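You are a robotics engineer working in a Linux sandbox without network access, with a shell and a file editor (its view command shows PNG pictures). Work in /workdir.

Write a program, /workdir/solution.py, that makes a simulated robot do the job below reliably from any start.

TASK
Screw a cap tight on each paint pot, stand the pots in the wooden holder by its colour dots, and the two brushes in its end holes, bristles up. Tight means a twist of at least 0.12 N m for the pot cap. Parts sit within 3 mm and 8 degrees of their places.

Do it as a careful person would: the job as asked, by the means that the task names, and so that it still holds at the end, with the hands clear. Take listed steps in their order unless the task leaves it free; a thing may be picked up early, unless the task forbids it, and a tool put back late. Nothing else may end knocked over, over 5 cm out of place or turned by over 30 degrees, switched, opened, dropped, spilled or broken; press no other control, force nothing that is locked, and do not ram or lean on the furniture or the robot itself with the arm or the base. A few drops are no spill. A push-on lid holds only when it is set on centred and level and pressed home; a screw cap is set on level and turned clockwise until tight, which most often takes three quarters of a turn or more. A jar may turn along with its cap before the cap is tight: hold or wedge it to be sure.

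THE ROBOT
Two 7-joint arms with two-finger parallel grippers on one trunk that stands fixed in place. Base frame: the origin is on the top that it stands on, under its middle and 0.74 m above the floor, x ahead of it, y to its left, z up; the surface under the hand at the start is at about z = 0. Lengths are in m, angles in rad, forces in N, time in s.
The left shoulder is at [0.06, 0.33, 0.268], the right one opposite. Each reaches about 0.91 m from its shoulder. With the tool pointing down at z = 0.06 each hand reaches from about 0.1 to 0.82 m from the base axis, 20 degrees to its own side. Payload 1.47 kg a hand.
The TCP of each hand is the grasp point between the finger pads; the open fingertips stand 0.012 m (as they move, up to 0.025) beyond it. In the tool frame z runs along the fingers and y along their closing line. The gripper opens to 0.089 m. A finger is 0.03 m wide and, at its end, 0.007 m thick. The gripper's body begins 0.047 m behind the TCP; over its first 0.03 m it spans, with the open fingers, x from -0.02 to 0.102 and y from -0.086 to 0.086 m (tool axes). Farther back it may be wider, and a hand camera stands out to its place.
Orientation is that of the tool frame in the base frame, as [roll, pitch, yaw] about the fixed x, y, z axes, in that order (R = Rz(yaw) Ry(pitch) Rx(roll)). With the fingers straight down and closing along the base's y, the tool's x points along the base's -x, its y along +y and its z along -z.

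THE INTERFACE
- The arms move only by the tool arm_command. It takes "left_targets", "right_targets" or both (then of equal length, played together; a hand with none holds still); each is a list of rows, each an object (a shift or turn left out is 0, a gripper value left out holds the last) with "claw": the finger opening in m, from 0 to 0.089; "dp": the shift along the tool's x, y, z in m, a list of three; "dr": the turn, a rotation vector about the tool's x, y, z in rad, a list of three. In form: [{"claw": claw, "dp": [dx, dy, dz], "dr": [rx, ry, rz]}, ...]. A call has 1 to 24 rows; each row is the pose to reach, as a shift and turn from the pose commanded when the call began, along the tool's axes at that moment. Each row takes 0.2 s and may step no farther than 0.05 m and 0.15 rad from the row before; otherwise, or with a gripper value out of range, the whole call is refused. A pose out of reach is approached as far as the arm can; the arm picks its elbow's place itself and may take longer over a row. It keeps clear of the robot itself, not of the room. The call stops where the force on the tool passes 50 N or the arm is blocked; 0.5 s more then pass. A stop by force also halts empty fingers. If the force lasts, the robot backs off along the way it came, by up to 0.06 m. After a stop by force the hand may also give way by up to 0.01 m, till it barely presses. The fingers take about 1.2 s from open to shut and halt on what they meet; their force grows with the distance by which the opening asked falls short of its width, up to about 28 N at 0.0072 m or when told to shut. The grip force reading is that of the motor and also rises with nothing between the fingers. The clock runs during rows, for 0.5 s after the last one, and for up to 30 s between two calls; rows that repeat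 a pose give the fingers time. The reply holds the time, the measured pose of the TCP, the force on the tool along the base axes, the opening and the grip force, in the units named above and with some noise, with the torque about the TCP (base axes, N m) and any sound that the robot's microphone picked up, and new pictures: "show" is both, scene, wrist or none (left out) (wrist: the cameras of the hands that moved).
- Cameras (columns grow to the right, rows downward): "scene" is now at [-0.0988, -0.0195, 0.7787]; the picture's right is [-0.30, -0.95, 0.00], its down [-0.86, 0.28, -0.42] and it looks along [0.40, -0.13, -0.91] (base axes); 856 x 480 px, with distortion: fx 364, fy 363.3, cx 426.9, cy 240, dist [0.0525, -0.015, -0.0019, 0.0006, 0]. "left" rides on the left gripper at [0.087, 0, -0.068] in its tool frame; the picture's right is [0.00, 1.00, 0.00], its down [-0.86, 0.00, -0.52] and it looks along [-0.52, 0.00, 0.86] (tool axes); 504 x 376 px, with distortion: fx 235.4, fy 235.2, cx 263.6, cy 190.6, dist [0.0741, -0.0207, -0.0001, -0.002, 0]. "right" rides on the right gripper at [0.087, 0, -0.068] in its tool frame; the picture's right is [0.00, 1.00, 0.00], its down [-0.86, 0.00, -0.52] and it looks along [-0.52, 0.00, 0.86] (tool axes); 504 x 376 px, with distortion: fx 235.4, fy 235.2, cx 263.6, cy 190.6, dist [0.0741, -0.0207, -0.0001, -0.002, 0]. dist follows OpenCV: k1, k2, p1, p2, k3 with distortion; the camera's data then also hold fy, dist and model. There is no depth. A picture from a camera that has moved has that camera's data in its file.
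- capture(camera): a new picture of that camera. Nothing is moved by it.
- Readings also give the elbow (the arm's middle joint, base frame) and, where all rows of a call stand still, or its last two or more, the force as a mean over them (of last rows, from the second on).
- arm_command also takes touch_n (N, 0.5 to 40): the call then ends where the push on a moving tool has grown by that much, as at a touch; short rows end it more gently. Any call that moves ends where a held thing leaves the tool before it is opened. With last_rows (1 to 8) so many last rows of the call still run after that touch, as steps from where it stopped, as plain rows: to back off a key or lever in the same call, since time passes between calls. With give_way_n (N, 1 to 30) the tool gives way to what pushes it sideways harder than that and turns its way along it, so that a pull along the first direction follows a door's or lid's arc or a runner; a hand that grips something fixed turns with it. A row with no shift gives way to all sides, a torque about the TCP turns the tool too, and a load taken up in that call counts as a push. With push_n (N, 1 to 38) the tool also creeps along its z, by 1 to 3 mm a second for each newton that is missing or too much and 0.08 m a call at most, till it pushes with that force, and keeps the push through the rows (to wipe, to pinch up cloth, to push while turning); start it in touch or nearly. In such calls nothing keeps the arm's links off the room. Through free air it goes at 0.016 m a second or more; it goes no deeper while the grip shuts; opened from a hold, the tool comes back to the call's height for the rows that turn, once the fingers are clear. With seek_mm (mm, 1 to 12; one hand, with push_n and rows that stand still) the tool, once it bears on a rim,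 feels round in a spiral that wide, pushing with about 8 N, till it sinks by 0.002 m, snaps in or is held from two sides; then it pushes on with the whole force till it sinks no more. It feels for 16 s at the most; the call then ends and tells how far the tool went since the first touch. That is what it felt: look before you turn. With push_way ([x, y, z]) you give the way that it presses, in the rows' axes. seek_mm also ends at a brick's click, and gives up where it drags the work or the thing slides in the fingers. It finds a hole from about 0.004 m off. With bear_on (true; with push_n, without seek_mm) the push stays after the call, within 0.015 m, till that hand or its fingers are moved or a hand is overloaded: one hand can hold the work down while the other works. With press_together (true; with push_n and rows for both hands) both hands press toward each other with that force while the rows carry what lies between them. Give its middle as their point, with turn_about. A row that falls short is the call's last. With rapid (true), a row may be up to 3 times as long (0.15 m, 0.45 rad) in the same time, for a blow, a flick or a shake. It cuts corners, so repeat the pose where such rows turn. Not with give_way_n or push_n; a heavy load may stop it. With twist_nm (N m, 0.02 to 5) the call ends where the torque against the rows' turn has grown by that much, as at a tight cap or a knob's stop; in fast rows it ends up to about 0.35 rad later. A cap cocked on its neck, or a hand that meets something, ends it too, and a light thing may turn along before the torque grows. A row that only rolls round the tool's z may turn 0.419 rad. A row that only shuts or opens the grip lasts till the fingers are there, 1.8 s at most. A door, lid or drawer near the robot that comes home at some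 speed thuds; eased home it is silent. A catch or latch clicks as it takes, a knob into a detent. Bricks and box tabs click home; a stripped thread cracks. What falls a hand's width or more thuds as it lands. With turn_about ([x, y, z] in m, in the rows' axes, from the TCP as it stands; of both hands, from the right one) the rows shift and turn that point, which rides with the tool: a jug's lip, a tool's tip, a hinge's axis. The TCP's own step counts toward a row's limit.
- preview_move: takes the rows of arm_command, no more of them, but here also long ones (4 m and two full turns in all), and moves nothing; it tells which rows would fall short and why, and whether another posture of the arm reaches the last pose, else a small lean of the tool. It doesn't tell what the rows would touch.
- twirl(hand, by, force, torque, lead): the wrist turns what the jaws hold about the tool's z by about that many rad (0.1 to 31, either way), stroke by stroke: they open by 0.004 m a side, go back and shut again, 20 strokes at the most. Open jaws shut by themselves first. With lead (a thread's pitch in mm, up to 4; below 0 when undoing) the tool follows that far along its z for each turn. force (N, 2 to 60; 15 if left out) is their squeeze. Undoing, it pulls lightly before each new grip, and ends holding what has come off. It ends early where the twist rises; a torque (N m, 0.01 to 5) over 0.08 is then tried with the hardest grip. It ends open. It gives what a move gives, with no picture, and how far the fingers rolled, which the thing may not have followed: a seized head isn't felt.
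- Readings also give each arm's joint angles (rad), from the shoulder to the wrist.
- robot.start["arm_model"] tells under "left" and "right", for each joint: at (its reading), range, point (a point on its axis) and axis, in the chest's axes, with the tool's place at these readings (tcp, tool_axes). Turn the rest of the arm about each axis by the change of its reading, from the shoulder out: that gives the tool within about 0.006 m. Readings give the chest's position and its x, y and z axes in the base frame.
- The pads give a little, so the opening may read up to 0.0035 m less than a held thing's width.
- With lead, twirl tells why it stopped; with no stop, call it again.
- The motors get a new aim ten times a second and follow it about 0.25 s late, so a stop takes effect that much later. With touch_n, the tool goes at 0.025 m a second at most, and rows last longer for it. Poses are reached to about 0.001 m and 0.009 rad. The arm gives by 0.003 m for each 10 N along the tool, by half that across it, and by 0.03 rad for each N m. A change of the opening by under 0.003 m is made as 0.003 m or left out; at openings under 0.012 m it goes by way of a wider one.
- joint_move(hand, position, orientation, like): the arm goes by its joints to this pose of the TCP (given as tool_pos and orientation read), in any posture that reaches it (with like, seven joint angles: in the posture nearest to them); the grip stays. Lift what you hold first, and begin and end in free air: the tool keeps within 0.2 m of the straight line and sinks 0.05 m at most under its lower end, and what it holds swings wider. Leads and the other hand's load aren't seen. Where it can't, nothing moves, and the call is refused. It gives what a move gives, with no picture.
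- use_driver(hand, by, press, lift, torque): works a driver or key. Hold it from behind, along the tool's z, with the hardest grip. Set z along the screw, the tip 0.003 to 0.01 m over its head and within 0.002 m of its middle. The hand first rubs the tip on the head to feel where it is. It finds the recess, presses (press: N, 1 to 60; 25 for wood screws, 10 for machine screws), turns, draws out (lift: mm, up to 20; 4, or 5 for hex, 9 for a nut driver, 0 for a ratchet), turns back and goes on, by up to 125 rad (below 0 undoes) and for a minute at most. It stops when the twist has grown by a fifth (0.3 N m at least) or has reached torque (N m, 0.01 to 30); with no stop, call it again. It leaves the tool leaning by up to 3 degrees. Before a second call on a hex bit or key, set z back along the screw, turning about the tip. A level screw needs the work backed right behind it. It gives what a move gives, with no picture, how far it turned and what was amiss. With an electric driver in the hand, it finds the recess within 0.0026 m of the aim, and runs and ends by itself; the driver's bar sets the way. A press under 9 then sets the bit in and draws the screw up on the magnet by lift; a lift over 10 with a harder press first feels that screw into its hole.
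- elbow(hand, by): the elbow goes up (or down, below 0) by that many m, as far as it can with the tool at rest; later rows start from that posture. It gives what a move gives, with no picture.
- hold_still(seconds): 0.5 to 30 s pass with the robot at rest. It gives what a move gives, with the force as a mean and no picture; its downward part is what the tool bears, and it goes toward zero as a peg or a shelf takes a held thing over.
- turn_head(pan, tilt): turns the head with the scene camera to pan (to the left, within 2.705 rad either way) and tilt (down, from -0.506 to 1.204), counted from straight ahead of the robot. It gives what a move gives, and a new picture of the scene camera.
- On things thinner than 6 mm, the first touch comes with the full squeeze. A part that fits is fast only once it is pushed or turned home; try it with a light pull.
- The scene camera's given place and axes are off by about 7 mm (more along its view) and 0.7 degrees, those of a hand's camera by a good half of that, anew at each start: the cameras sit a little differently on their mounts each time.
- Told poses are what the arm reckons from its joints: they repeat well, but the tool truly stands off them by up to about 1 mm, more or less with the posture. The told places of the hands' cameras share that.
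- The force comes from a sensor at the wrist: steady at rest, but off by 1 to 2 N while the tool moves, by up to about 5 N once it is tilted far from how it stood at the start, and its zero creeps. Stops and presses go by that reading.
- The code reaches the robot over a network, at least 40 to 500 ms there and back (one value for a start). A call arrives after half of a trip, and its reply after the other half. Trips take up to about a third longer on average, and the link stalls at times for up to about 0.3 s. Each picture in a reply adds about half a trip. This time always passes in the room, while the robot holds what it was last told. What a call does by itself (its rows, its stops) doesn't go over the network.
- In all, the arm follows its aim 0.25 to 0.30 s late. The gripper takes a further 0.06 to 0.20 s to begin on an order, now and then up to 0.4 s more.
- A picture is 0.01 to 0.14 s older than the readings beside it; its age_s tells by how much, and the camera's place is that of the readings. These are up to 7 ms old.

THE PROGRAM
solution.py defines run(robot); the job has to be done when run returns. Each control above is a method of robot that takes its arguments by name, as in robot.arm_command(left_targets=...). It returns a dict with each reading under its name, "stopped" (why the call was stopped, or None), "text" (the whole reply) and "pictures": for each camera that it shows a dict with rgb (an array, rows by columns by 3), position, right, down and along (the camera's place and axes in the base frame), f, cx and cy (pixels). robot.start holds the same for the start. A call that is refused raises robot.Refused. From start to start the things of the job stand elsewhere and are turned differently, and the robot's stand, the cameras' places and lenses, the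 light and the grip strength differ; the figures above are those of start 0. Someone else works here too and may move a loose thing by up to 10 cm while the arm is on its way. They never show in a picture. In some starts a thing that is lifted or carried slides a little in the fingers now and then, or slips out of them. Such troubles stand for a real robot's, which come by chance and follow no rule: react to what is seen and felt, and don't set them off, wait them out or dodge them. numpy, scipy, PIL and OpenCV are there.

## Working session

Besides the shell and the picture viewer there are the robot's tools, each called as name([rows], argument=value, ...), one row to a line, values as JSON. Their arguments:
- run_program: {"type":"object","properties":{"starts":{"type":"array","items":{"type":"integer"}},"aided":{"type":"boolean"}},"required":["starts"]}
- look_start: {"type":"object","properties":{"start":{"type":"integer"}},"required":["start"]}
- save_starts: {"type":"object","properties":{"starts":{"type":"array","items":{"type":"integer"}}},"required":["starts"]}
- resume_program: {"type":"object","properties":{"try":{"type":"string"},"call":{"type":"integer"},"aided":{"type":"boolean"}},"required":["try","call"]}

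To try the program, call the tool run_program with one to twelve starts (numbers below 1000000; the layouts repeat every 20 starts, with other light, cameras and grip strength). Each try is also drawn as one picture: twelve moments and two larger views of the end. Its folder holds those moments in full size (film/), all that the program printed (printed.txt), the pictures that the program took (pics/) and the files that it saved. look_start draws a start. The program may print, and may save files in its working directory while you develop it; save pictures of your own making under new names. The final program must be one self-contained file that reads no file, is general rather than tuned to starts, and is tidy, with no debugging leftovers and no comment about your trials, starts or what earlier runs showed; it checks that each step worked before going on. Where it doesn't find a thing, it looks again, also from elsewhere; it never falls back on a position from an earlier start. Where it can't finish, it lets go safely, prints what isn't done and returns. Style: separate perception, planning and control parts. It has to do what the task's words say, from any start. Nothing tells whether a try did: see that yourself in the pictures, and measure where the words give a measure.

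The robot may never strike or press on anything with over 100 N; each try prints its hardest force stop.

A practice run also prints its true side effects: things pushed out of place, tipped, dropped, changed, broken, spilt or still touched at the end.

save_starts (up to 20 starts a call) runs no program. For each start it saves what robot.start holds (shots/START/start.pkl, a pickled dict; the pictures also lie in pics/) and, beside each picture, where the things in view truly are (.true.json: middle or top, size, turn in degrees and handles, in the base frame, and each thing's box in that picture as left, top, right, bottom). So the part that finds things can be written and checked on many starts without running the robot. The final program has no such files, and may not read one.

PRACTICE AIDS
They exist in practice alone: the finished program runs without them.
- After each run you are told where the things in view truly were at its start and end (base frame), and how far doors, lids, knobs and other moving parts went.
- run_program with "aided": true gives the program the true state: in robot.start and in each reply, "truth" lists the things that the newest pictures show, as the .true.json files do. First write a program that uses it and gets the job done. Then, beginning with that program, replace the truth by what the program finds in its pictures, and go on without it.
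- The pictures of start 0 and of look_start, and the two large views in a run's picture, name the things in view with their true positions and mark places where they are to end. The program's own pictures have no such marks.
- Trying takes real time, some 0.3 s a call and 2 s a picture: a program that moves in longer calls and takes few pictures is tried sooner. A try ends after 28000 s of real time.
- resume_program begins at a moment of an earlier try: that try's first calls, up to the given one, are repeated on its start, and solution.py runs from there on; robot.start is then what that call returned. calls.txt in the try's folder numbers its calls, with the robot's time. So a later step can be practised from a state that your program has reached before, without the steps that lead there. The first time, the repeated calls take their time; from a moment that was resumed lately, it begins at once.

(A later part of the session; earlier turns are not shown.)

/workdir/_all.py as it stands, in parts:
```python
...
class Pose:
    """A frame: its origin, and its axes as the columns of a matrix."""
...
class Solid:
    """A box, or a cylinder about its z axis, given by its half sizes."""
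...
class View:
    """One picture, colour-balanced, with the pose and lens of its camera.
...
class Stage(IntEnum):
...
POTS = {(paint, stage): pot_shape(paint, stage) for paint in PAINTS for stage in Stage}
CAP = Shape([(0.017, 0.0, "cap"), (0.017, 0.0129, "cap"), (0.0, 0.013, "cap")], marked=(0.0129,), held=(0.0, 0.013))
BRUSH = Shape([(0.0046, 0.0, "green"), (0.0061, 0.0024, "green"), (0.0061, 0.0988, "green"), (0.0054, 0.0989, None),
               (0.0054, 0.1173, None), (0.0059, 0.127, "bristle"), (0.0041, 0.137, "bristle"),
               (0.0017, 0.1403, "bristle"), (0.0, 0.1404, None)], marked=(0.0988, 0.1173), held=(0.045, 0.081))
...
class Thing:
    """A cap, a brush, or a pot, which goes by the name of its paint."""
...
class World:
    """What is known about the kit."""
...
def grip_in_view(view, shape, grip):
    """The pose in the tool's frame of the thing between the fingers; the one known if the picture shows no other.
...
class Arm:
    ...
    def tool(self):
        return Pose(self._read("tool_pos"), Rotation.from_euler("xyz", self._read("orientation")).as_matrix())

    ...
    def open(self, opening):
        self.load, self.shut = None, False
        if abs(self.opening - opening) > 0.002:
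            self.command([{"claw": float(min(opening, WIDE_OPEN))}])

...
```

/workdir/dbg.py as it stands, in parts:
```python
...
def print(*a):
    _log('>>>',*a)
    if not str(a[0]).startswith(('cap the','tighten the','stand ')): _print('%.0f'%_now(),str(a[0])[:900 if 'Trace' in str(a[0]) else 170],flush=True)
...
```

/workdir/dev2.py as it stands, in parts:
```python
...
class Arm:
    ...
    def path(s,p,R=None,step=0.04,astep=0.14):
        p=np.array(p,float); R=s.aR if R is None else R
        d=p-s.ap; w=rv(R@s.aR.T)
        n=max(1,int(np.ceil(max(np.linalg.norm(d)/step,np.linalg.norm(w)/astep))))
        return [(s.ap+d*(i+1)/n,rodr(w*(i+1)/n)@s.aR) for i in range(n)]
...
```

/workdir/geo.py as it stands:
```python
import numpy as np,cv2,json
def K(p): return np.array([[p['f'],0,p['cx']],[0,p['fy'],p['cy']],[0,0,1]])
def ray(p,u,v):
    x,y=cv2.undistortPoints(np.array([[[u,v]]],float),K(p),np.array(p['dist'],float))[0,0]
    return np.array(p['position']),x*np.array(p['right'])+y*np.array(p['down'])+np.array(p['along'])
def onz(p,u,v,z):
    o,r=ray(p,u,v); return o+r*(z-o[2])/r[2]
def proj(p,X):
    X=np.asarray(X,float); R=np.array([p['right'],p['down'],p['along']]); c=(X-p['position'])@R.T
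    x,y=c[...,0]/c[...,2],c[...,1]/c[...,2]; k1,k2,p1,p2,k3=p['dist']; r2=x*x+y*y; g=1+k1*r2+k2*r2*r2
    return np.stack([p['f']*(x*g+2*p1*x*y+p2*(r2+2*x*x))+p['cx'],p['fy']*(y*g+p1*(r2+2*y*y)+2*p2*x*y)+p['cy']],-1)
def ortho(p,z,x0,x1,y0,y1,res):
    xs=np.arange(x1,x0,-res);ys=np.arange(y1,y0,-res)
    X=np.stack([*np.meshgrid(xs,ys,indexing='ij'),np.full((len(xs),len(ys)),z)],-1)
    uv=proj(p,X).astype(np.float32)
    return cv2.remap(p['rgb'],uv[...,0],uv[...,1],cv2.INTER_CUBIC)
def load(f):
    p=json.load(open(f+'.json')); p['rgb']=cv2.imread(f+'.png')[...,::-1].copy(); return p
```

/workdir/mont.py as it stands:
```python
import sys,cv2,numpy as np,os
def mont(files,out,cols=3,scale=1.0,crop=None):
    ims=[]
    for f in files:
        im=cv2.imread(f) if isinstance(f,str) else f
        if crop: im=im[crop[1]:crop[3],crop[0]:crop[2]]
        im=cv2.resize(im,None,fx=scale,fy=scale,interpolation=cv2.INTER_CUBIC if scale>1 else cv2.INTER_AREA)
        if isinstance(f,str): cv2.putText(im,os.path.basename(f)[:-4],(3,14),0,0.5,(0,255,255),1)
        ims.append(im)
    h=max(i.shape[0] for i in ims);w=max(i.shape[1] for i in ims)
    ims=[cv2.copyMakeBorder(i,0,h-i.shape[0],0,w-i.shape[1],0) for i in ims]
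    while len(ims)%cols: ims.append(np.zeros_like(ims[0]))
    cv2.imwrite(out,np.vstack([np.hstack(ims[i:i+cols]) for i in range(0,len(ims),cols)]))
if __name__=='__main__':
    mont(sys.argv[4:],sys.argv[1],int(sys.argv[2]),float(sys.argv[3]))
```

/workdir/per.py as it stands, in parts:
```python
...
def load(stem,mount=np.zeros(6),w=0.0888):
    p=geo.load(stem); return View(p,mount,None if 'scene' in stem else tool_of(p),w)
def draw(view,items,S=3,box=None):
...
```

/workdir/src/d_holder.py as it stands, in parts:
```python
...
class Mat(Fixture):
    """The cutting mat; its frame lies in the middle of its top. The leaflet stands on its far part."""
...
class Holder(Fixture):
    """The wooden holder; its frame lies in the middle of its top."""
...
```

```bash
cd /workdir/runs && sed -n 1,60p 017_start37/log.txt | cut -c1-220
```

```text
   0.0 #0  survey 
   0.0 #0    travel l [339.8 389.9 250. ] az0 tilt0 c0.00 o88 q[-0.2 -0.7  0.   2.6 -0.   1.3 -0.2]
   3.6 #1    travel r [ 340.  -390.1  250. ] az0 tilt0 c0.00 o88 q[-0.2 -0.7  0.   2.6  0.   1.3 -0.2]
   6.8 #3    travel l [310.4  97.7 210. ] az52 tilt0 c0.10 o88 q[ 0.7 -0.4  0.   2.5 -0.   1.1  1.6]
  10.6 #5    travel l [270.4 -32.3 150. ] az-17 tilt0 c0.06 o88 q[ 1.  -0.1  0.   2.4 -0.   0.9  0.7]
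  13.4 #8    travel l [310.4  87.7 210. ] az-92 tilt0 c0.08 o88 q[ 0.8 -0.4  0.   2.5 -0.   1.1 -0.8]
  16.9 #11    travel l [330.4 -42.3 150. ] az-166 tilt0 c0.07 o88 q[ 0.9  0.1  0.   2.2 -0.   0.9 -2. ]
  20.0 #14    travel l [339.8 389.9 250. ] az0 tilt0 c0.00 o88 q[-0.2 -0.7  0.   2.6 -0.   1.3 -0.2]
  23.7 #16    travel r [ 310.4 -162.3  210. ] az-52 tilt0 c0.08 o88 q[ 0.6 -0.6  0.   2.6  0.   1.1  1.5]
  26.5 #18    travel r [270.4 -32.3 150. ] az17 tilt0 c0.06 o88 q[ 1.  -0.2  0.   2.5  0.   0.8  0.7]
  29.2 #21    travel r [ 310.4 -152.3  210. ] az92 tilt0 c0.08 o88 q[ 0.6 -0.6  0.   2.6  0.   1.1 -1. ]
  32.9 #24    travel r [330.4 -22.3 150. ] az166 tilt0 c0.07 o88 q[ 0.8 -0.1  0.   2.4  0.   0.9 -2. ]
  36.0 #27    _calibrate: mounts [ 0.9 -1.8  3.7  2.4 -2.3 -4.9] [ 5.5  1.8 11.8 -6.4 -1.5  4.1] [ 3.2  4.9  7.6 -4.1 11.2 -6. ] mat [413.5 -25.    9. ] 0.063
  36.0 #27    take_stock: holder [307.5 -25.5  33. ] -0.0
         yellow pot0 [424.5 -62.6  31. ] t0 err [ 0.5 -0.6 -0. ] tilt 0
         orange pot0 [393.  135.4  30.9] t0 err [ 1.   0.4 -0.1] tilt 0
         red pot0 [ 375.5 -166.7   31. ] t0 err [ 0.5 -0.7 -0. ] tilt 0
         pink pot0 [396.4  13.3  31. ] t0 err [ 0.4  0.3 -0. ] tilt 0
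         blue pot0 [ 439.5 -118.7   31. ] t0 err [ 0.5 -0.7 -0. ] tilt 0
         brown pot0 [409.8  77.8  31. ] t0 err [ 0.8 -0.2 -0. ] tilt 0
         brush [308.7 211.   24.7] t90 err [ 0.7  1.  -0.3] tilt 90
         brush [ 308.1 -260.7   24.7] t90 err [ 0.1 -0.7 -0.3] tilt 90
         cap [ 142.3 -126.3   13.5] t27 err [ 0.3 -0.3 -0.5] tilt 27
         cap [142.6 105.7  13.4] t28 err [ 0.6  1.7 -0.6] tilt 28
         cap [135.6 -42.   11.4] t19 err [ 0.6  0.  -0.6] tilt 19
         cap [152.3  46.1  15.5] t0 err [ 0.3  1.1 -0.5] tilt 0
         cap [ 179.5 -196.3   15.5] t0 err [ 0.5 -0.3 -0.5] tilt 0
         cap [210.3  27.1  15.5] t0 err [ 0.3  1.1 -0.5] tilt 0
  36.0 #27  >>> cap the yellow pot
  36.0 #27  set_aside 
  36.0 #27    travel r [ 340. -485.  250.] az0 tilt0 c0.00 o88 q[-0.5 -0.5  0.   2.5  0.   1.2 -0.5]
  61.2 #29    travel l [131.1 -41.9  30. ] az-2 tilt11 c1.50 o52 q[1.3 0.1 0.  2.5 0.4 0.6 1. ]
  66.4 #33    track: p9 cap [135.7 -41.1  11.9] t19 err [ 0.7  0.9 -0.1] tilt 19
  72.5 #36    clasp: left 0.0340 tool [130.9 -40.9  28.8]
  73.7 #38    check_load: p10 grip [ 7.1  0.9 14.8] z [-28.7   0.1 -49.6] cap [135.5 -39.9  52.9] t19 err [0.5 1.1 0.9] tilt 19
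  73.7 #38  >>> setback while trying to cap the yellow pot: there is no way to set down the cap
  73.7 #38  recover 
  73.7 #38    withdraw 
  73.7 #38    unload 
  73.7 #39      check_load: p11 grip [ 7.   1.  14.8] z [-28.7  -0.  -49.6] cap [135.5 -40.1  52.8] t19 err [0.5 0.9 0.8] tilt 19
  77.0 #40      lower: True off [-0.1 -0.5  1.1]
  79.5 #42    withdraw 
  82.1 #43      travel l [339.8 435.  250. ] az0 tilt0 c0.00 o88 q[-0.4 -0.6  0.   2.5 -0.   1.2 -0.4]
  85.8 #45  survey 
  85.8 #46    travel l [307.5 104.5 210. ] az52 tilt0 c0.10 o88 q[ 0.7 -0.4  0.   2.5 -0.   1.1  1.6]
  89.0 #48    travel l [267.5 -25.5 210. ] az-17 tilt0 c0.05 o88 q[ 1.  -0.2  0.   2.3 -0.   1.   0.7]
  91.0 #50    travel l [307.5  94.5 210. ] az-92 tilt0 c0.07 o88 q[ 0.8 -0.4  0.   2.5 -0.   1.1 -0.8]
  93.8 #52    travel l [327.5 -35.5 210. ] az-166 tilt0 c0.06 o88 q[ 0.9 -0.   0.   2.1 -0.   1.  -2. ]
  96.1 #54    travel l [339.8 435.  250. ] az0 tilt0 c0.00 o88 q[-0.4 -0.6  0.   2.5 -0.   1.2 -0.4]
  98.9 #55    travel r [ 307.5 -155.5  210. ] az-52 tilt0 c0.10 o88 q[ 0.6 -0.6  0.   2.6  0.   1.1  1.5]
 102.0 #57    travel r [267.5 -25.5 210. ] az17 tilt0 c0.05 o88 q[ 1.  -0.3  0.   2.4  0.   1.   0.7]
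 104.1 #59    travel r [ 307.5 -145.5  210. ] az92 tilt0 c0.07 o88 q[ 0.6 -0.5  0.   2.6  0.   1.1 -1. ]
 106.9 #61    travel r [327.5 -15.5 210. ] az166 tilt0 c0.06 o88 q[ 0.9 -0.2  0.   2.3  0.   1.  -2. ]
 109.1 #63    take_stock: holder [307.6 -25.4  33. ] -0.0
         yellow pot0 [424.8 -62.7  31. ] t0 err [ 0.8 -0.7 -0. ] tilt 0
         orange pot0 [393.1 135.5  31. ] t0 err [ 1.1  0.5 -0. ] tilt 0
         red pot0 [ 375.6 -166.9   31. ] t0 err [ 0.6 -0.9 -0. ] tilt 0
         pink pot0 [396.5  13.3  31. ] t0 err [ 0.5  0.3 -0. ] tilt 0
         blue pot0 [ 439.8 -118.8   31. ] t0 err [ 0.8 -0.8 -0. ] tilt 0
         brown pot0 [409.9  77.8  31. ] t0 err [ 0.9 -0.2 -0. ] tilt 0
```

```bash
cd /workdir/runs && awk '/stand a brush in the first/{f=1} f' 017_start9/log.txt | head -90 | cut -c1-200
```

```text
1166.5 #752  >>> stand a brush in the first end hole
1166.5 #752  travel r [ 340.2 -535.   250. ] az0 tilt0 c0.00 o88 q[-0.6 -0.4  0.   2.4 -0.   1.2 -0.6]
1172.2 #754  travel l [358.  161.   40.9] az-0 tilt25 c2.69 o30 q[0.4 0.2 0.  2.3 0.2 1.  0.3]
1177.8 #758  track: p143 brush [357.2 160.5  24.7] t90 err [-0.8  0.5 -0.3] tilt 90
1183.7 #761  clasp: left 0.0116 tool [357.4 161.2  40.6]
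1184.8 #763  check_load: p144 grip [ 6.8  0.8 14.7] z [ 52.2   0.2 -23.7] brush [356.9 161.7  65. ] t91 err [-1.1  0.7 -0. ] tilt 90
1184.8 #763  travel l [373.4  86.2  85.1] az-120 tilt66 c1.85 o24 q[ 0.1  0.4  0.   2.3  1.   1.4 -2.7]
1192.2 #767  check_load: p145 grip [ 6.8  0.8 14.7] z [ 52.2   0.1 -23.7] brush [364.5  72.6 124.5] t0 err [-0.5  0.6 -0.5] tilt 0
1192.2 #767  track: p145 holder [359.2 -75.2  33. ] -0.05
1193.8 #769  check_load: p146 grip [ 6.   0.9 13.9] z [ 52.7   0.  -22.5] brush [366.9  73.8 106.7] t1 err [-0.1  1.8 -1.3] tilt 1
1193.8 #769  track: p146 holder [359.1 -75.1  33. ] -0.04
1196.0 #771  lower: False off [-0.1  0.3 21.6]
1196.0 #772  check_load: p147 grip [ 5.5  1.  13.4] z [ 53.1  -0.1 -21.6] brush [366.5  74.  106.6] t1 err [-0.5  2.  -1.4] tilt 2
1196.0 #772  track: p147 holder [359.  -75.6  33. ] -0.05
1198.4 #774  lower: False off [-0.  -0.4 21.3]
1198.4 #775  check_load: p148 grip [ 4.7  1.  12.6] z [ 53.6  -0.2 -20.3] brush [366.8  73.1 106.2] t1 err [ 0.8  3.1 -1.8] tilt 2
1198.4 #775  track: p148 holder [359.2 -75.4  33. ] -0.03
1200.8 #777  lower: False off [-0.3  0.3 22.2]
1200.8 #778  check_load: p149 grip [ 3.9  1.1 11.8] z [ 54.   -0.4 -19. ] brush [366.4  74.2 107. ] t1 err [ 0.4  3.2 -2. ] tilt 4
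1200.8 #778  track: p149 holder [359.  -75.5  33. ] -0.07
1212.3 #780  stop arm_command stopped in row 2 (left hand): it sank and bears again, or is held from two sides; the commanded pose is now the measured one
1212.3 #780  feel_in: True off [ 3.4  7.6 -1.6]
1214.8 #782  >>> stand a brush in the second end hole
1214.8 #782  travel l [340. 390. 250.] az0 tilt0 c0.00 o88 q[-0.2 -0.7  0.   2.6 -0.   1.3 -0.2]
1220.5 #784  travel r [ 358.3 -311.6   40. ] az-1 tilt26 c2.73 o30 q[0.  0.1 0.  2.5 0.  1.  0. ]
1224.7 #787  track: p150 brush [ 357.8 -310.6   24.7] t90 err [-0.2 -0.6 -0.3] tilt 90
1230.6 #790  clasp: right 0.0116 tool [ 358.  -310.    40.2]
1231.8 #792  check_load: p151 grip [ 6.1 -0.7 13.9] z [ 52.   -0.1 -24. ] brush [ 358.2 -310.6   65.8] t90 err [ 0.2 -0.6 -0.2] tilt 90
1231.8 #792  travel r [ 370.3 -238.1   85.5] az104 tilt65 c1.95 o24 q[-0.3  0.3  0.   2.4  0.9  1.4 -2.8]
1239.0 #796  check_load: p152 grip [ 6.  -0.7 13.8] z [ 52.  -0. -24.] brush [ 366.4 -223.5  125.9] t0 err [ 0.4 -0.5  0.9] tilt 0
1239.0 #796  track: p152 holder [359.8 -74.6  33. ] 0.03
1240.6 #798  check_load: p153 grip [ 5.6 -0.7 13.4] z [ 52.3  -0.1 -23.3] brush [ 368.4 -222.5  107.5] t1 err [ 0.4 -0.5  0.5] tilt 0
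1240.6 #798  track: p153 holder [359.3 -73.6  33. ] 0.07
1242.8 #800  lower: False off [-0.6  0.3 21.9]
1242.8 #801  check_load: p154 grip [ 4.6 -0.9 12.4] z [ 53.    0.2 -21.7] brush [ 367.1 -222.2  107.5] t2 err [ 1.1 -2.2 -0.5] tilt 1
1242.8 #801  track: p154 holder [359.9 -73.8  33. ] 0.04
1245.1 #803  lower: False off [ 0.1 -0.4 21.7]
1245.1 #804  check_load: p155 grip [ 4.6 -0.9 12.4] z [ 53.1   0.2 -21.6] brush [ 368.4 -221.7  107.6] t0 err [ 0.4 -1.7 -0.4] tilt 3
1245.1 #804  track: p155 holder [359.9 -74.1  33. ] 0.03
1247.4 #806  lower: False off [ 0.2 -0.2 21.8]
1247.4 #807  check_load: p156 grip [ 4.5 -0.9 12.3] z [ 53.1   0.2 -21.5] brush [ 368.  -221.9  107.9] t0 err [ 1.  -1.9 -0.1] tilt 3
1247.4 #807  track: p156 holder [359.8 -73.6  33. ] 0.04
1257.7 #809  stop arm_command stopped in row 2 (right hand): it sank and bears again, or is held from two sides; the commanded pose is now the measured one
1257.7 #809  feel_in: True off [-1.8 -5.2 -0.5]
1260.0 #811  survey 
1260.0 #811    travel r [ 340.2 -535.   250. ] az0 tilt0 c0.00 o88 q[-0.6 -0.4  0.   2.4 -0.   1.2 -0.6]
1264.2 #814    travel l [359.8  56.4 210. ] az52 tilt0 c0.11 o88 q[ 0.7 -0.2  0.   2.3 -0.   1.   1.6]
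1268.0 #816    travel l [319.8 -73.6 210. ] az-17 tilt0 c0.06 o88 q[ 1.   0.1  0.   2.  -0.   1.1  0.7]
1270.0 #818    travel l [359.8  46.4 210. ] az-92 tilt0 c0.07 o88 q[ 0.8 -0.2  0.   2.3 -0.   1.  -0.8]
1272.6 #820    travel l [379.8 -83.6 210. ] az-166 tilt0 c0.09 o88 q[ 0.9  0.2  0.   1.9 -0.   1.1 -2. ]
1274.8 #822    travel l [340. 390. 250.] az0 tilt0 c0.00 o88 q[-0.2 -0.7  0.   2.6 -0.   1.3 -0.2]
1277.8 #823    travel r [ 359.8 -203.6  210. ] az-52 tilt0 c0.10 o88 q[ 0.4 -0.5  0.   2.5 -0.   1.1  1.3]
1280.9 #825    travel r [319.8 -73.6 210. ] az17 tilt0 c0.05 o88 q[ 0.8 -0.3  0.   2.4 -0.   1.   0.5]
1282.7 #827    travel r [ 359.8 -193.6  210. ] az92 tilt0 c0.07 o88 q[ 0.4 -0.5  0.   2.5 -0.   1.1 -1.2]
1285.5 #829    travel r [379.8 -63.6 210. ] az166 tilt0 c0.06 o88 q[ 0.7 -0.2  0.   2.3 -0.   1.  -2.2]
1287.7 #831    take_stock: holder [359.2 -74.4  33. ] -0.1
         yellow pot2 [366.8  32.   38.1] t0 err [-0.2  1.  -0.1] tilt 0 capz 18
         orange pot2 [366.2 -10.   38.1] t0 err [-0.8  1.  -0.1] tilt 0 capz 18
         red pot2 [366.6 -53.   38.1] t0 err [-0.4  1.  -0.1] tilt 0 capz 18
         pink pot2 [365.5 -95.9  38.1] t0 err [-0.5  0.1 -0.1] tilt 0 capz 18
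         blue pot2 [ 365.4 -137.5   38.1] t0 err [ 0.4 -0.5 -0.1] tilt 0 capz 18
         brown pot2 [ 365.1 -179.9   38.1] t0 err [ 0.1  0.1 -0.1] tilt 0 capz 18
         brush [ 365.4 -223.    86.7] t1 err [-0.6 -1.   0.7] tilt 0
         brush [373.1  79.9  86.8] t8 err [ 0.1 -0.1  0.8] tilt 8
1287.7 #831  >>> stand a brush in the first end hole
1287.7 #831  set_aside 
1287.7 #831  >>> setback while trying to stand a brush in the first end hole: there is no way to move the brush
1287.7 #831  recover 
1287.7 #831    withdraw 
1287.7 #831    withdraw 
1287.7 #831      travel r [ 340.2 -535.   250. ] az0 tilt0 c0.00 o88 q[-0.6 -0.4  0.   2.4 -0.   1.2 -0.6]
1304.5 #832  survey 
1304.5 #833    travel l [359.2  55.6 210. ] az52 tilt0 c0.11 o88 q[ 0.7 -0.2  0.   2.3 -0.   1.   1.6]
1307.5 #835    travel l [319.2 -74.4 210. ] az-17 tilt0 c0.06 o88 q[ 1.   0.1  0.   2.  -0.   1.1  0.7]
1309.4 #837    travel l [359.2  45.6 210. ] az-92 tilt0 c0.07 o88 q[ 0.8 -0.2  0.   2.3 -0.   1.  -0.8]
1312.1 #839    travel l [379.2 -84.4 210. ] az-166 tilt0 c0.10 o88 q[ 0.9  0.2  0.   1.9 -0.   1.1 -2. ]
1314.2 #841    travel l [340. 390. 250.] az0 tilt0 c0.00 o88 q[-0.2 -0.7  0.   2.6 -0.   1.3 -0.2]
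1317.3 #842    travel r [ 359.2 -204.4  210. ] az-52 tilt0 c0.10 o88 q[ 0.4 -0.5  0.   2.6 -0.   1.1  1.3]
1320.2 #844    travel r [319.2 -74.4 210. ] az17 tilt0 c0.05 o88 q[ 0.8 -0.3  0.   2.4 -0.   1.   0.5]
1322.0 #846    travel r [ 359.2 -194.4  210. ] az92 tilt0 c0.07 o88 q[ 0.4 -0.5  0.   2.5 -0.   1.1 -1.2]
1324.8 #848    travel r [379.2 -64.4 210. ] az166 tilt0 c0.86 o88 q[ 0.7 -0.2  0.   2.3 -0.   1.  -2.2]
1326.8 #850    take_stock: holder [359.1 -74.2  33. ] -0.1
         yellow pot2 [366.9  32.   38.1] t0 err [-0.1  1.  -0.1] tilt 0 capz 18
         orange pot2 [366.3  -9.9  38.1] t0 err [-0.7  1.1 -0.1] tilt 0 capz 18
         red pot2 [366.5 -53.   38.1] t0 err [-0.5  1.  -0.1] tilt 0 capz 18
         pink pot2 [365.5 -95.7  38.1] t0 err [-0.5  0.3 -0.1] tilt 0 capz 18
         blue pot2 [ 365.3 -137.5   38.1] t0 err [ 0.3 -0.5 -0.1] tilt 0 capz 18
         brown pot2 [ 365.1 -179.9   38.1] t0 err [ 0.1  0.1 -0.1] tilt 0 capz 18
         brush [ 365.5 -222.9   86.7] t0 err [-0.5 -0.9  0.7] tilt 0
         brush [369.2 103.9  69.8] t12 err [ -3.8  23.9 -16.2] tilt 8
```

```bash
cd /workdir && cat src/b_view.py src/c_shape.py
```

```text
# ======================================================================================
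# Perception
# ======================================================================================

MAT_RGB = np.array([55.0, 90.0, 97.0])       # the cutting mat serves as the white reference
WOOD_RGB = np.array([190.0, 160.0, 115.0])
PAINTS = {"yellow": (230, 190, 40), "orange": (220, 100, 50), "red": (160, 40, 45),
          "pink": (220, 60, 110), "blue": (50, 70, 160), "brown": (90, 55, 45)}
COLOURS = {   # hue and its tolerance in degrees, range of saturation, range of value
    "yellow": (46.5, 3.5, (0.55, 1.0), (55, 999)),
    "orange": (18.5, 4.0, (0.64, 1.0), (70, 999)),
    "red": (0.0, 5.0, (0.55, 1.0), (35, 999)),
    "pink": (341.0, 6.0, (0.50, 1.0), (50, 999)),
    "blue": (222.0, 9.0, (0.50, 1.0), (30, 999)),
    "brown": (15.0, 6.0, (0.22, 0.56), (22, 105)),
    "cap": (35.0, 3.5, (0.55, 1.0), (45, 999)),
    "wood": (32.0, 7.0, (0.30, 0.50), (80, 999)),
    "green": (132.0, 16.0, (0.30, 1.0), (30, 999)),
    "bristle": (45.0, 12.0, (0.18, 0.40), (85, 999)),
    "mat": (190.0, 12.0, (0.28, 0.70), (25, 999)),
    "white": (0.0, 180.0, (0.0, 0.20), (85, 999)),
    "black": (0.0, 180.0, (0.0, 1.0), (0, 50)),
}

TINTS = {**PAINTS, "cap": (200, 135, 45), "green": (60, 150, 80), "bristle": (200, 185, 140),
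         "white": (200, 200, 200), "black": (35, 35, 35), "mat": MAT_RGB}


def colour_step(before, after):
    """The direction in RGB of an edge between two colours, whatever their shading; zero if one is not known."""
    if not (before and after):
        return np.zeros(3)
    if {before, after} & {"white", "black"}:
        return unit(np.subtract(TINTS[after], TINTS[before]))
    return unit(unit(TINTS[after]) - unit(TINTS[before]))


class View:
    """One picture, colour-balanced, with the pose and lens of its camera.

    For a hand's camera, `tool` is the hand's pose and `opening` that of its fingers.
    """

    def __init__(self, picture, mount=np.zeros(6), tool=None, opening=0.0):
        self.focal = np.array([picture["f"], picture.get("fy", picture["f"])])
        self.centre = np.array([picture["cx"], picture["cy"]])
        self.dist = np.array(picture.get("dist", np.zeros(5)), float)
        self.told_pos = np.array(picture["position"], float)
        self.told_axes = np.array([picture[k] for k in ("right", "down", "along")], float)
        self.tool, self.opening = tool, opening
        self.screens = []
        self.rgb = self._balanced(np.ascontiguousarray(picture["rgb"], np.uint8))
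        self._hsv = cv2.split(cv2.cvtColor(self.rgb, cv2.COLOR_RGB2HSV))
        self._likeness = {}
        self._mount(mount)

    @staticmethod
    def _balanced(rgb):
        hue, sat, val = cv2.split(cv2.cvtColor(rgb[::2, ::2], cv2.COLOR_RGB2HSV))
        mat = (hue > 76) & (hue < 104) & (sat > 55) & (val > 35)
        gain = MAT_RGB / np.median(rgb[::2, ::2][mat], axis=0) if mat.sum() > 500 else np.ones(3)
        return cv2.GaussianBlur((rgb * gain).astype(np.float32), (0, 0), 0.6)

    def _mount(self, mount):
        self.pos = self.told_pos + mount[:3] @ self.told_axes
        self.axes = turn(mount[3:]) @ self.told_axes

    def remounted(self, mount):
        """The same picture with the camera shifted and turned (6 numbers, in its own axes)."""
        other = copy.copy(self)
        other._mount(mount)
        return other

    def among(self, solids):
        """The same picture, knowing that these solids may stand in the way."""
        other = copy.copy(self)
        other.screens = list(solids)
        return other

    def likeness(self, colour):
        """An image of how much each pixel looks like a colour, from 0 to 1."""
        if colour not in self._likeness:
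            centre, tolerance, (sat_low, sat_high), (val_low, val_high) = COLOURS[colour]
            hue, sat, val = self._hsv
            off = np.abs((hue - centre + 180) % 360 - 180)
            self._likeness[colour] = (
                ramp(off, tolerance + 5, tolerance)
                * ramp(sat, sat_low - 0.18, sat_low) * ramp(sat, sat_high + 0.15, sat_high)
                * ramp(val, 0.6 * val_low - 1, val_low) * ramp(val, 1.5 * val_high, val_high)).astype(np.float32)
        return self._likeness[colour]

    def project(self, points):
        """Pixels of points; those far outside the field of view land far outside the picture."""
        c = (np.asarray(points) - self.pos) @ self.axes.T
        depth = np.maximum(c[..., 2], 1e-4)
        x, y = np.clip(c[..., 0] / depth, -3, 3), np.clip(c[..., 1] / depth, -3, 3)
        k1, k2, p1, p2, k3 = self.dist
        r2 = np.minimum(x * x + y * y, 3.0)
        gain = 1 + r2 * (k1 + r2 * (k2 + r2 * k3))
        lens = np.stack([x * gain + 2 * p1 * x * y + p2 * (r2 + 2 * x * x),
                         y * gain + p1 * (r2 + 2 * y * y) + 2 * p2 * x * y], -1)
        return lens * self.focal + self.centre

    def shows(self, points, margin=2):
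        """Which points are in the picture and not hidden."""
        height, width = self.rgb.shape[:2]
        pixels = self.project(points)
        shown = np.all((pixels >= margin) & (pixels <= np.array([width, height]) - 1 - margin), axis=-1)
        for screen in self.screens:
            shown &= ~screen.hides(self.pos, points)
        return shown if self.tool is None else shown & ~self._behind_fingers(points)

    def _behind_fingers(self, points):
        eye = self.tool.local(self.pos)
        sight = self.tool.local(points) - eye
        hidden = np.zeros(points.shape[:-1], bool)
        for x in np.linspace(-FINGER_HALF_WIDTH, FINGER_HALF_WIDTH, 7):
            share = (x - eye[0]) / np.minimum(sight[..., 0], -1e-6)
            in_finger = np.abs(eye[1] + share * sight[..., 1]) - self.opening / 2
            behind_tip = fingertip(self.opening) - (eye[2] + share * sight[..., 2])
            hidden |= ((share < 1) & (behind_tip > -0.002) & (in_finger > -0.0002)
                       & (in_finger < finger_thickness(behind_tip) + 0.003))
        return hidden

    def slide(self, point, heights):
        """The points at these heights that are seen in the same direction as a point."""
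        return self.pos + np.multiply.outer((heights - self.pos[2]) / (point[2] - self.pos[2]), point - self.pos)

    def sample(self, pixels, image=None):
        """Values of the picture (or of an image of its size) at an array of pixels; 0 outside."""
        image = self.rgb if image is None else image
        flat = np.asarray(pixels, np.float32).reshape(-1, 2)
        grid = np.resize(flat, (len(flat) // 1024 + 1, 1024, 2))
        values = cv2.remap(image, grid, None, cv2.INTER_LINEAR).reshape(-1, *image.shape[2:])
        return values[:len(flat)].reshape(*np.shape(pixels)[:-1], *image.shape[2:])

    def like(self, colour, points):
        return self.sample(self.project(points), self.likeness(colour))


@dataclass
class Outline:
    """Points on the edges of a body, with the edges' directions there."""
    points: np.ndarray
    along: np.ndarray
    inward: np.ndarray       # across the edge, the way in which the colour step is counted
    step: np.ndarray         # direction of that step in RGB; zero where any change of colour will do

    @staticmethod
    def join(parts):
        return Outline(*(np.concatenate([getattr(part, name) for part in parts])
                         for name in ("points", "along", "inward", "step")))

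    def only(self, keep):
        return Outline(self.points[keep], self.along[keep], self.inward[keep], self.step[keep])

    def placed(self, pose):
        return Outline(pose.place(self.points), self.along @ pose.axes.T, self.inward @ pose.axes.T, self.step)


def spokes(count):
    """Level unit vectors, evenly spread."""
    angles = (np.arange(count) + 0.5) * math.tau / count
    return np.stack([np.cos(angles), np.sin(angles), np.zeros(count)], 1)


def circle(centre, radius, count, step=(0, 0, 0)):
    out = spokes(count)
    return Outline(centre + radius * out, np.cross(UP, out), -out, np.tile(unit(step), (count, 1)))


def segment(a, b, count, inward=(0, 0, 0), step=(0, 0, 0)):
    share = (np.arange(count)[:, None] + 0.5) / count
    return Outline(a + share * (b - a), *(np.tile(unit(v), (count, 1)) for v in (b - a, inward, step)))


def find_edges(view, outline, reach):
    """Looks up to `reach` pixels to either side of each outline point for its colour step.

    Returns the pixels found, the edges' normals and the strengths of the steps.
    """
    pixels = view.project(outline.points)
    along = unit(view.project(outline.points + 2e-4 * outline.along) - pixels)
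    normal = along[:, ::-1] * [-1, 1]
    inward = view.project(outline.points + 2e-4 * outline.inward) - pixels
    normal *= np.where(np.sum(normal * inward, -1) < 0, -1, 1)[:, None]
    offsets = np.arange(-reach - 1.5, reach + 1.51, 0.5)
    line = pixels[:, None] + offsets[:, None] * normal[:, None]
    colours = sum(view.sample(line + shift * along[:, None]) for shift in (-1, 0, 1)) / 3
    change = (colours[:, 4:] - colours[:, :-4]) / 2
    slope = np.linalg.norm(change, axis=-1)
    alike = np.where(outline.step.any(1)[:, None], np.einsum("nkc,nc->nk", unit(change), outline.step), 1.0)
    offsets = offsets[2:-2]
    peak = (slope[:, 1:-1] >= slope[:, :-2]) & (slope[:, 1:-1] >= slope[:, 2:])
    merit = (slope * np.interp(alike, [-0.3, 0.1, 0.4], [0.05, 0.35, 1.0]))[:, 1:-1]
    merit *= peak * np.exp(-0.35 * (offsets[1:-1] / reach) ** 2)
    rows, best = np.arange(len(pixels)), merit.argmax(1) + 1
    before, top, after = (slope[rows, best + k] for k in (-1, 0, 1))
    shift = offsets[best] + 0.25 * np.clip((before - after) / np.minimum(before - 2 * top + after, -1e-6), -1, 1)
    return pixels + shift[:, None] * normal, normal, np.maximum(merit[rows, best - 1], 0)


@dataclass
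class Fit:
    values: np.ndarray
    support: float           # share of the visible outline that lies on a matching edge
    count: int               # number of outline points in sight


def fit_outline(outline_for, staging, start, spread, reaches=(6, 4, 2.5, 1.5), faint=2.0):
    """Moves a body until its outline lies on the edges in the pictures.

    outline_for(eye) is the body's outline in its own frame; staging(values) is a list of
    (view, pose of the body); spread is how far each value is thought to be off.
    """
    start, spread = np.array(start, float), np.array(spread, float)
    values = start.copy()
    for reach in reaches:
        outlines, edges = [], []
        for view, pose in staging(values):
            outline = outline_for(pose.local(view.pos))
            outlines.append(outline.only(view.shows(pose.place(outline.points), reach + 3)))
            edges.append(find_edges(view, outlines[-1].placed(pose), reach))
        found, normal, strength = (np.concatenate(part) for part in zip(*edges))
        if len(found) < 8:
            return Fit(values, 0.0, len(found))

        def across_edges(trial):
            pixels = [view.project(pose.place(o.points)) for (view, pose), o in zip(staging(trial), outlines)]
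            return np.sum((np.concatenate(pixels) - found) * normal, -1)

        miss = -across_edges(values)
        slopes = np.stack([(across_edges(values + 1e-3 * nudge) + miss) / 1e-3 for nudge in np.diag(spread)], 1)
        trust = ramp(strength, faint, 4 * faint)
        off, change = (values - start) / spread, np.zeros(len(values))
        for scale in (1.0, 0.5, 0.3, 0.2, 0.2):
            weight = trust / (1 + ((miss - slopes @ change) / max(scale * reach, 0.6)) ** 2) ** 2 / 0.7 ** 2
            weighted = slopes.T * weight
            change = np.linalg.solve(weighted @ slopes + np.eye(len(values)), weighted @ miss - off)
        values = values + change * spread
    return Fit(values, float(np.mean((trust > 0) & (np.abs(miss - slopes @ change) < 0.9))), len(found))


class Shape:
    """A turned part, about the z axis through its middle.

    The profile lists its rings from the foot to the top as (radius, height, colour of the band
    that leads up to the ring); a band without a colour is not used to recognise the part.
    `marked` are the heights of those rings that show as a line on its face; the fingers take it
    between the heights `held`.
    """

    def __init__(self, profile, marked, held):
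        rings = np.array([(0.0, 0.0)] + [ring[:2] for ring in profile])
        self.radius, self.length = rings.max(0)
        self.marked = np.isin(rings[:, 1], marked)
        self.rings = rings - [0.0, self.length / 2]
        self.normals = unit(np.diff(rings, axis=0))[:, ::-1] * [1, -1]
        self.colours = [colour for _, _, colour in profile]
        self.skin = self._skin()
        self.held = np.array(held) - self.length / 2
        self.width = 2 * self.radius
        self.hull = np.concatenate([radius * spokes(24) + height * UP for radius, height in self.rings[1:-1]])

    def _skin(self):
        """For each colour: points spread over its bands, and their normals scaled by the area they stand for."""
        skin = {}
        for low, high, normal, colour in zip(self.rings, self.rings[1:], self.normals, self.colours):
            slant = norm(high - low)
            rows = math.ceil(slant / 0.009)
            for radius, height in low + (np.arange(rows)[:, None] + 0.5) / rows * (high - low) if colour else ():
                out = spokes(max(5, round(radius / 0.0013)))
                area = math.tau * radius * slant / rows / len(out)
                skin.setdefault(colour, []).append(
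                    np.c_[radius * out + height * UP, area * (normal[0] * out + normal[1] * UP)])
        return {colour: np.hsplit(np.concatenate(parts), 2) for colour, parts in skin.items()}

    def reach_down(self, axis):
        """How far its lowest point lies under its middle."""
        level = math.sqrt(max(0.0, 1 - axis[2] ** 2))
        return float(np.max(self.rings[:, 0] * level - self.rings[:, 1] * axis[2]))

    def outline(self, eye):
        """Its contour and the lines on its face as seen from a point."""
        parts = []
        for index, (radius, height) in enumerate(self.rings[1:-1], 1):
            out = spokes(max(16, round(radius / 0.0004)))
            points = radius * out + height * UP
            outward, upward = np.sum((eye - points) * out, -1), eye[2] - height
            (r0, h0), (r1, h1) = self.normals[index - 1:index + 1]
            lower, upper = self.colours[index - 1:index + 1]
            below, above = r0 * outward + h0 * upward > 0, r1 * outward + h1 * upward > 0
            convex = r0 * h1 - h0 * r1 > 0
            for keep, inward, step in (
                    (convex & below & ~above, h0 * out - r0 * UP, colour_step("mat", lower)),
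                    (convex & above & ~below, r1 * UP - h1 * out, colour_step("mat", upper)),
                    (self.marked[index] & above & below, r1 * UP - h1 * out, colour_step(lower, upper))):
                if keep.any():
                    parts.append(Outline(points, out[:, [1, 0, 2]] * [-1, 1, 0], inward, 0 * out + step).only(keep))
        for low, high, normal, colour in zip(self.rings, self.rings[1:], self.normals, self.colours):
            count = min(round(norm(high - low) / 0.002), 20)
            cos = (low[0] - normal[1] * (eye[2] - low[1]) / max(normal[0], 1e-9)) / max(norm(eye[:2]), 1e-9)
            for side in (1, -1) if count > 1 and abs(cos) < 0.95 else ():
                out = heading(azimuth_of(eye) + side * math.acos(cos))
                ends = low[0] * out + low[1] * UP, high[0] * out + high[1] * UP
                parts.append(segment(*ends, count, -out, colour_step("mat", colour)))
        outline = Outline.join(parts)
        steps = np.arange(0.001, min(self.length, 0.05), 0.002)[:, None, None]
        way = outline.points + steps * unit(eye - outline.points)
        hull = np.interp(way[..., 2], self.rings[1:-1, 1], self.rings[1:-1, 0], left=0.0, right=0.0)
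        return outline.only(~np.any(np.hypot(way[..., 0], way[..., 1]) < hull - 0.0003, axis=0))

    def match(self, view, centres, axes):
        """For each of many poses: how well the picture's colours agree, and the share of the part in sight."""
        agreed, seen, facing = np.zeros((3, len(centres)))
        for colour, (points, normals) in self.skin.items():
            points = centres[:, None] + points @ axes.transpose(0, 2, 1)
            area = np.sum((normals @ axes.transpose(0, 2, 1)) * unit(view.pos - centres)[:, None], -1).clip(0)
            shown = area * view.shows(points)
            agreed += np.sum(shown * view.like(colour, points), 1)
            seen += shown.sum(1)
            facing += area.sum(1)
        return agreed / np.maximum(seen, 0.5 * facing + 1e-12), seen / (facing + 1e-12)

    def agreement(self, views, poses):
        """The mean match of each pose over the better half of the pictures that would show it."""
        match, seen = np.array([self.match(view, *stacked(poses)) for view in views]).transpose(1, 2, 0)
        count = np.maximum((np.sum(seen > 0.4, 1) + 1) // 2, 1)
        return np.cumsum(-np.sort(-match, 1), 1)[np.arange(len(poses)), count - 1] / count

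    def best_of(self, views, poses):
        """The pose that the colours in all the pictures agree with best."""
        match, seen = np.array([self.match(view, *stacked(poses)) for view in views]).transpose(1, 2, 0)
        return poses[np.argmax(np.sum((match - 0.5) * seen ** 2, 1))]

    def lengthwise(self, views, pose):
        """The best pose along the same line, either way round."""
        shifts = np.arange(-0.55 * self.length, 0.55 * self.length, 0.002)
        return self.best_of(views, [Pose.along(pose.pos + shift * pose.z, way * pose.z)
                                    for way in (1, -1) for shift in shifts])

    def polished(self, views, pose, shift, tilt):
        """The best pose nearby, found in ever smaller steps."""
        steps = np.random.default_rng(0).normal(size=(5, 48, 2, 3)) * 0.65 ** np.arange(5)[:, None, None, None]
        for trials in steps:
            pose = self.best_of(views, [pose] + [pose.shifted(shift * a).turned(tilt * b) for a, b in trials])
        return pose

    def fit(self, views, guess, shift, tilt, axes=np.eye(3), reaches=(6, 4, 2.5, 1.5)):
        """The pose near a guess at which the outline fits, and its Fit.

        The guess is thought to be off by `shift` along and by `tilt` about the given axes.
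        """
        def pose_at(values):
            return guess.turned(axes @ values[3:]).shifted(axes @ values[:3])

        def staging(values):
            pose = pose_at(values)
            return [(view, pose) for view in views]

        spread = np.r_[np.broadcast_to(shift, 3), np.broadcast_to(tilt, 3)] + 1e-6
        fit = fit_outline(self.outline, staging, np.zeros(6), spread, reaches)
        return pose_at(fit.values), fit


class Stage(IntEnum):
    OPEN = 0
    CAPPED = 1       # the cap rests on the neck
    SCREWED = 2      # the cap is run down its thread


def pot_shape(paint, stage):
    body = [(0.0141, 0.0, paint), (0.0159, 0.0017, paint), (0.0159, 0.0188, paint), (0.0159, 0.0266, "black"),
            (0.0159, 0.029, paint), (0.0138, 0.0322, paint)]
    if stage == Stage.OPEN:
        top = [(0.0138, 0.0438, "white"), (0.0122, 0.04385, "white"), (0.0, 0.0439, paint)]
        return Shape(body + top, marked=(0.0188, 0.0266, 0.0322, 0.04385), held=(0.015, 0.029))
    rim = 0.0372 if stage == Stage.CAPPED else 0.0333
    top = [(0.0138, rim, None), (0.017, rim, None), (0.017, rim + 0.0129, "cap"), (0.0, rim + 0.013, "cap")]
    return Shape(body + top, marked=(0.0188, 0.0266, rim + 0.0129), held=(rim, rim + 0.013))


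POTS = {(paint, stage): pot_shape(paint, stage) for paint in PAINTS for stage in Stage}
CAP = Shape([(0.017, 0.0, "cap"), (0.017, 0.0129, "cap"), (0.0, 0.013, "cap")], marked=(0.0129,), held=(0.0, 0.013))
BRUSH = Shape([(0.0046, 0.0, "green"), (0.0061, 0.0024, "green"), (0.0061, 0.0988, "green"), (0.0054, 0.0989, None),
               (0.0054, 0.1173, None), (0.0059, 0.127, "bristle"), (0.0041, 0.137, "bristle"),
               (0.0017, 0.1403, "bristle"), (0.0, 0.1404, None)], marked=(0.0988, 0.1173), held=(0.045, 0.081))
```

```bash
cd /workdir && cat per.py && ls runs/017_start9/pics | sed -n '286,302p'
```

```text
"""dev helpers: load the source parts and pictures"""
import glob,json,pickle,re,time,os,sys
exec(compile(''.join(open(f).read() for f in sorted(glob.glob('/workdir/src/[a-z]_*.py'))),'/workdir/_all.py','exec'))
open('/workdir/_all.py','w').write(''.join(open(f).read() for f in sorted(glob.glob('/workdir/src/[a-z]_*.py'))))
import geo
from mont import mont
np.set_printoptions(precision=2,suppress=True,linewidth=200)
TRUTH=pickle.load(open('/workdir/truth20.pkl','rb'))
def tool_of(p):
    A=np.array([p['right'],p['down'],p['along']]); C=np.array([[0,1,0],[-0.8555,0,-0.5178],[-0.5178,0,0.8555]])
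    R=A.T@C; return Pose(np.array(p['position'])-R@[0.087,0,-0.068],R)
def load(stem,mount=np.zeros(6),w=0.0888):
    p=geo.load(stem); return View(p,mount,None if 'scene' in stem else tool_of(p),w)
def draw(view,items,S=3,box=None):
    im=cv2.resize(np.clip(view.rgb*1.25,0,255).astype(np.uint8)[...,::-1],None,fx=S,fy=S,interpolation=cv2.INTER_CUBIC); allp=[]
    for f,pose in items:
        o=f(pose.local(view.pos)); P=pose.place(o.points); px=view.project(P); sh=view.shows(P); allp.append(px)
        for q,h in zip(px,sh): cv2.circle(im,(int((q[0]+0.5)*S),int((q[1]+0.5)*S)),1 if S>2 else 0,(0,255,0) if h else (0,0,255),-1)
    if box:
        c=np.concatenate(allp); c=((c.min(0)+c.max(0))/2*S).astype(int); x=int(np.clip(c[0]-box//2,0,im.shape[1]-box)); y=int(np.clip(c[1]-box//2,0,im.shape[0]-box)); im=im[y:y+box,x:x+box]
    return im
793_right.png
796_right.json
796_right.png
799_right.json
799_right.png
802_right.json
802_right.png
813_left.json
813_left.png
818_left.json
818_left.png
822_left.json
822_left.png
824_left.json
824_left.png
827_left.json
827_left.png
```

```bash
cd /workdir && cat > rp.py <<'EOF'
"""replay helpers for runs with rec.pkl"""
from per import *
class Run:
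    def __init__(s,name):
        s.dir='/workdir/runs/'+name; d=pickle.load(open(s.dir+'/rec.pkl','rb')); s.rec,s.calls=d['rec'],d['calls']
        s.files=sorted((f[:-4] for f in glob.glob(s.dir+'/pics/*.png') if not os.path.basename(f).startswith('000_')),key=lambda f:int(os.path.basename(f).split('_')[0]))
    def view(s,v):
        p=geo.load(s.files[v['pic']]); w=View(p,np.zeros(6),v['tool'] and Pose(*v['tool']),v['opening']); w.pos,w.axes=v['pos'],v['axes']; w._pic=v['pic']; return w
    def world(s,d):
        w=World(); w.mat=Mat.__new__(Mat); w.mat.__dict__.update(pose=Pose(*d['mat'][0]),leaflet_foot=d['mat'][1])
        w.holder=Holder(Pose(*d['holder'][0]),d['holder'][1])
        w.things=[Thing(n,Pose(*p),None if st is None else Stage(st)) for n,p,st in d['things']]; w.rests=[Solid(Pose(*p),h) for p,h in d['rests']]; return w
    def at(s,pic,what): return [r for r in s.rec if r['what']==what and r.get('view',{}).get('pic')==pic][0]
def shape_of(k): return CAP if k=='cap' else BRUSH if k=='brush' else POTS[k[0],Stage(k[1])]
EOF
cat > t_1.py <<'EOF'
from rp import *
R=Run('017_start9'); ims=[]
print(len(R.files),R.files[144:150])
for p in (144,145,146,147,149,153):
    r=R.at(p,'grip'); v=R.view(r['view']); g=grip_in_view(v,BRUSH,Pose(*r['grip']))
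    im=draw(v,[(BRUSH.outline,v.tool@g)],S=3); ims.append(im[100:1000,500:1100])
    print(p,[ (t['centre'],t.get('tilt')) for t in r['truth'] if 'brush' in t['name']])
cv2.imwrite('m.png',np.vstack([np.hstack(ims[:3]),np.hstack(ims[3:])])[::1,::1])
for i in range(765,782):
    c,p,r=R.calls[i]
    if 'left_tool_pos' in r: print(i,c,np.array(r['left_tool_pos'])*1e3,r['left_wrist_force'],r['left_moment'],r['stopped'] and r['stopped'][:60])
EOF
python3 t_1.py; cat src/d_holder.py | sed -n 60,110p
```

```text
192 ['/workdir/runs/017_start9/pics/818_left', '/workdir/runs/017_start9/pics/822_left', '/workdir/runs/017_start9/pics/824_left', '/workdir/runs/017_start9/pics/827_left', '/workdir/runs/017_start9/pics/830_left', '/workdir/runs/017_start9/pics/833_left']
144 [([0.358, 0.161, 0.065], 90), ([0.358, -0.31, 0.025], 90)]
145 [([0.365, 0.072, 0.125], 0), ([0.358, -0.31, 0.025], 90)]
146 [([0.367, 0.072, 0.108], 1), ([0.358, -0.31, 0.025], 90)]
147 [([0.367, 0.072, 0.108], 2), ([0.358, -0.31, 0.025], 90)]
149 [([0.366, 0.071, 0.109], 4), ([0.358, -0.31, 0.025], 90)]
153 [([0.373, 0.079, 0.086], 8), ([0.368, -0.222, 0.107], 0)]
765 arm_command [373.2  86.  124.6] [0.7, 0.2, 0.6] [0.05, 0.03, -0.08] None
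767 arm_command [375.2  86.1 107.3] [0.2, 0.2, 0.4] [0.03, 0.0, 0.0] None
769 arm_command [374.7  85.9 102.8] [0.3, 0.3, 0.9] [0.04, 0.01, -0.02] stopped in row 4 (left hand): the force on the tool changed 
770 arm_command [374.5  85.8 106.8] [0.1, 0.0, 0.3] [0.04, 0.0, -0.02] None
772 arm_command [374.4  83.9 102.8] [0.3, 0.2, 1.1] [0.04, 0.04, -0.06] stopped in row 4 (left hand): the force on the tool changed 
773 arm_command [374.2  84.1 106.5] [0.2, 0.2, 0.2] [0.02, 0.01, -0.01] None
775 arm_command [373.7  84.1 102.2] [0.4, 0.5, 0.9] [0.04, 0.01, -0.03] stopped in row 4 (left hand): the force on the tool changed 
776 arm_command [373.6  84.1 107.5] [0.4, 0.2, 0.3] [0.03, 0.02, -0.03] None
778 arm_command [374.2  83.6 102.2] [0.4, 0.0, 0.3] [0.03, 0.02, -0.06] stopped in row 4 (left hand): the force on the tool changed 
779 arm_command [376.9  90.2  83.9] [0.2, 0.2, 1.3] [0.04, 0.03, -0.04] stopped in row 2 (left hand): it sank and bears again, or is
780 arm_command [376.9  90.2  83.8] [0.3, 0.1, 0.6] [0.05, 0.01, -0.03] None
781 arm_command [391.3 114.5 113.7] [0.4, 0.1, 0.5] [0.05, 0.01, -0.05] None
        return mat

    def outline(self, eye):
        parts, half = [], at_height(MAT_SIZE / 2, 0.0)
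        for out, across in ((-X, Y), (Y, X), (-Y, X)):
            middle = out * half - MAT_TOP * UP * (eye @ out > np.abs(out) @ half)
            parts.append(segment(middle - across * half, middle + across * half, 60, -out, (-1.0, -0.6, -0.55)))
        return Outline.join(parts)

    @property
    def solid(self):
        return Solid(self.pose.shifted(-MAT_TOP * UP), (*MAT_SIZE / 2, MAT_TOP))

    @property
    def leaflet(self):
        face = self.pose @ Pose(self.leaflet_foot * X, turn(LEAFLET_LEAN * Y))
        half = np.array([0.1, LEAFLET_WIDTH / 2, (LEAFLET_TOP - MAT_TOP) / math.cos(LEAFLET_LEAN) / 2])
        return Solid(Pose(face.place(half * [1, 0, 1]), face.axes), tuple(half))


@dataclass(eq=False)
class Holder(Fixture):
    """The wooden holder; its frame lies in the middle of its top."""
    pose: Pose
    paints: list = field(default_factory=list)      # the colour of each socket's dot

    @classmethod
    def find(cls, views, mat, paints=None):
        """Looks for the holder on the mat, and reads the order of its dots unless that is known."""
        views = [view.among([mat.leaflet]) for view in views]
        grid = level_grid((0.0, 0.8), (-0.6, 0.6), HOLDER_TOP, 0.003)
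        image = (seen_colour(views, "wood", grid) - 0.5 * seen_colour(views, "mat", grid)) * (mat.solid.distance(grid) < 0.1)
        pose = find_rectangle(image, grid, HOLDER_SIZE[:2], np.radians(range(-90, 90, 2)), 0.012)
        trials = []
        for holder in (cls(pose), cls(pose.turned(math.pi * UP))):
            support = holder.refit(views, 0.004)
            dots = holder.pose.place(DOTS[:, None] + 0.003 * spokes(8))
            likeness = np.array([seen_colour(views, paint, dots).mean(1) for paint in PAINTS]).T
            order = [list(PAINTS).index(paint) for paint in paints] if paints else linear_sum_assignment(-likeness)[1]
            holder.paints = [list(PAINTS)[index] for index in order]
            trials.append((support * likeness[range(len(DOTS)), order].mean(), holder))
        merit, holder = max(trials, key=lambda trial: trial[0])
        return holder if merit > 0.05 else None

    def outline(self, eye):
        darker, to_wood = (-1, -1, -1), (1.0, 0.6, 0.2)
        parts = [circle(c, 0.0168, 36, darker) for c in SOCKETS] + [circle(c, 0.0065, 16, darker) for c in END_HOLES]
        parts += [circle(c, 0.008, 20, np.array(PAINTS[paint]) - WOOD_RGB) for c, paint in zip(DOTS, self.paints)]
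        depth, width = HOLDER_SIZE[:2] / 2
        for side in (1, -1):
            parts.append(segment(side * depth * X + width * Y, side * depth * X - width * Y, 60, -side * X, to_wood))
```

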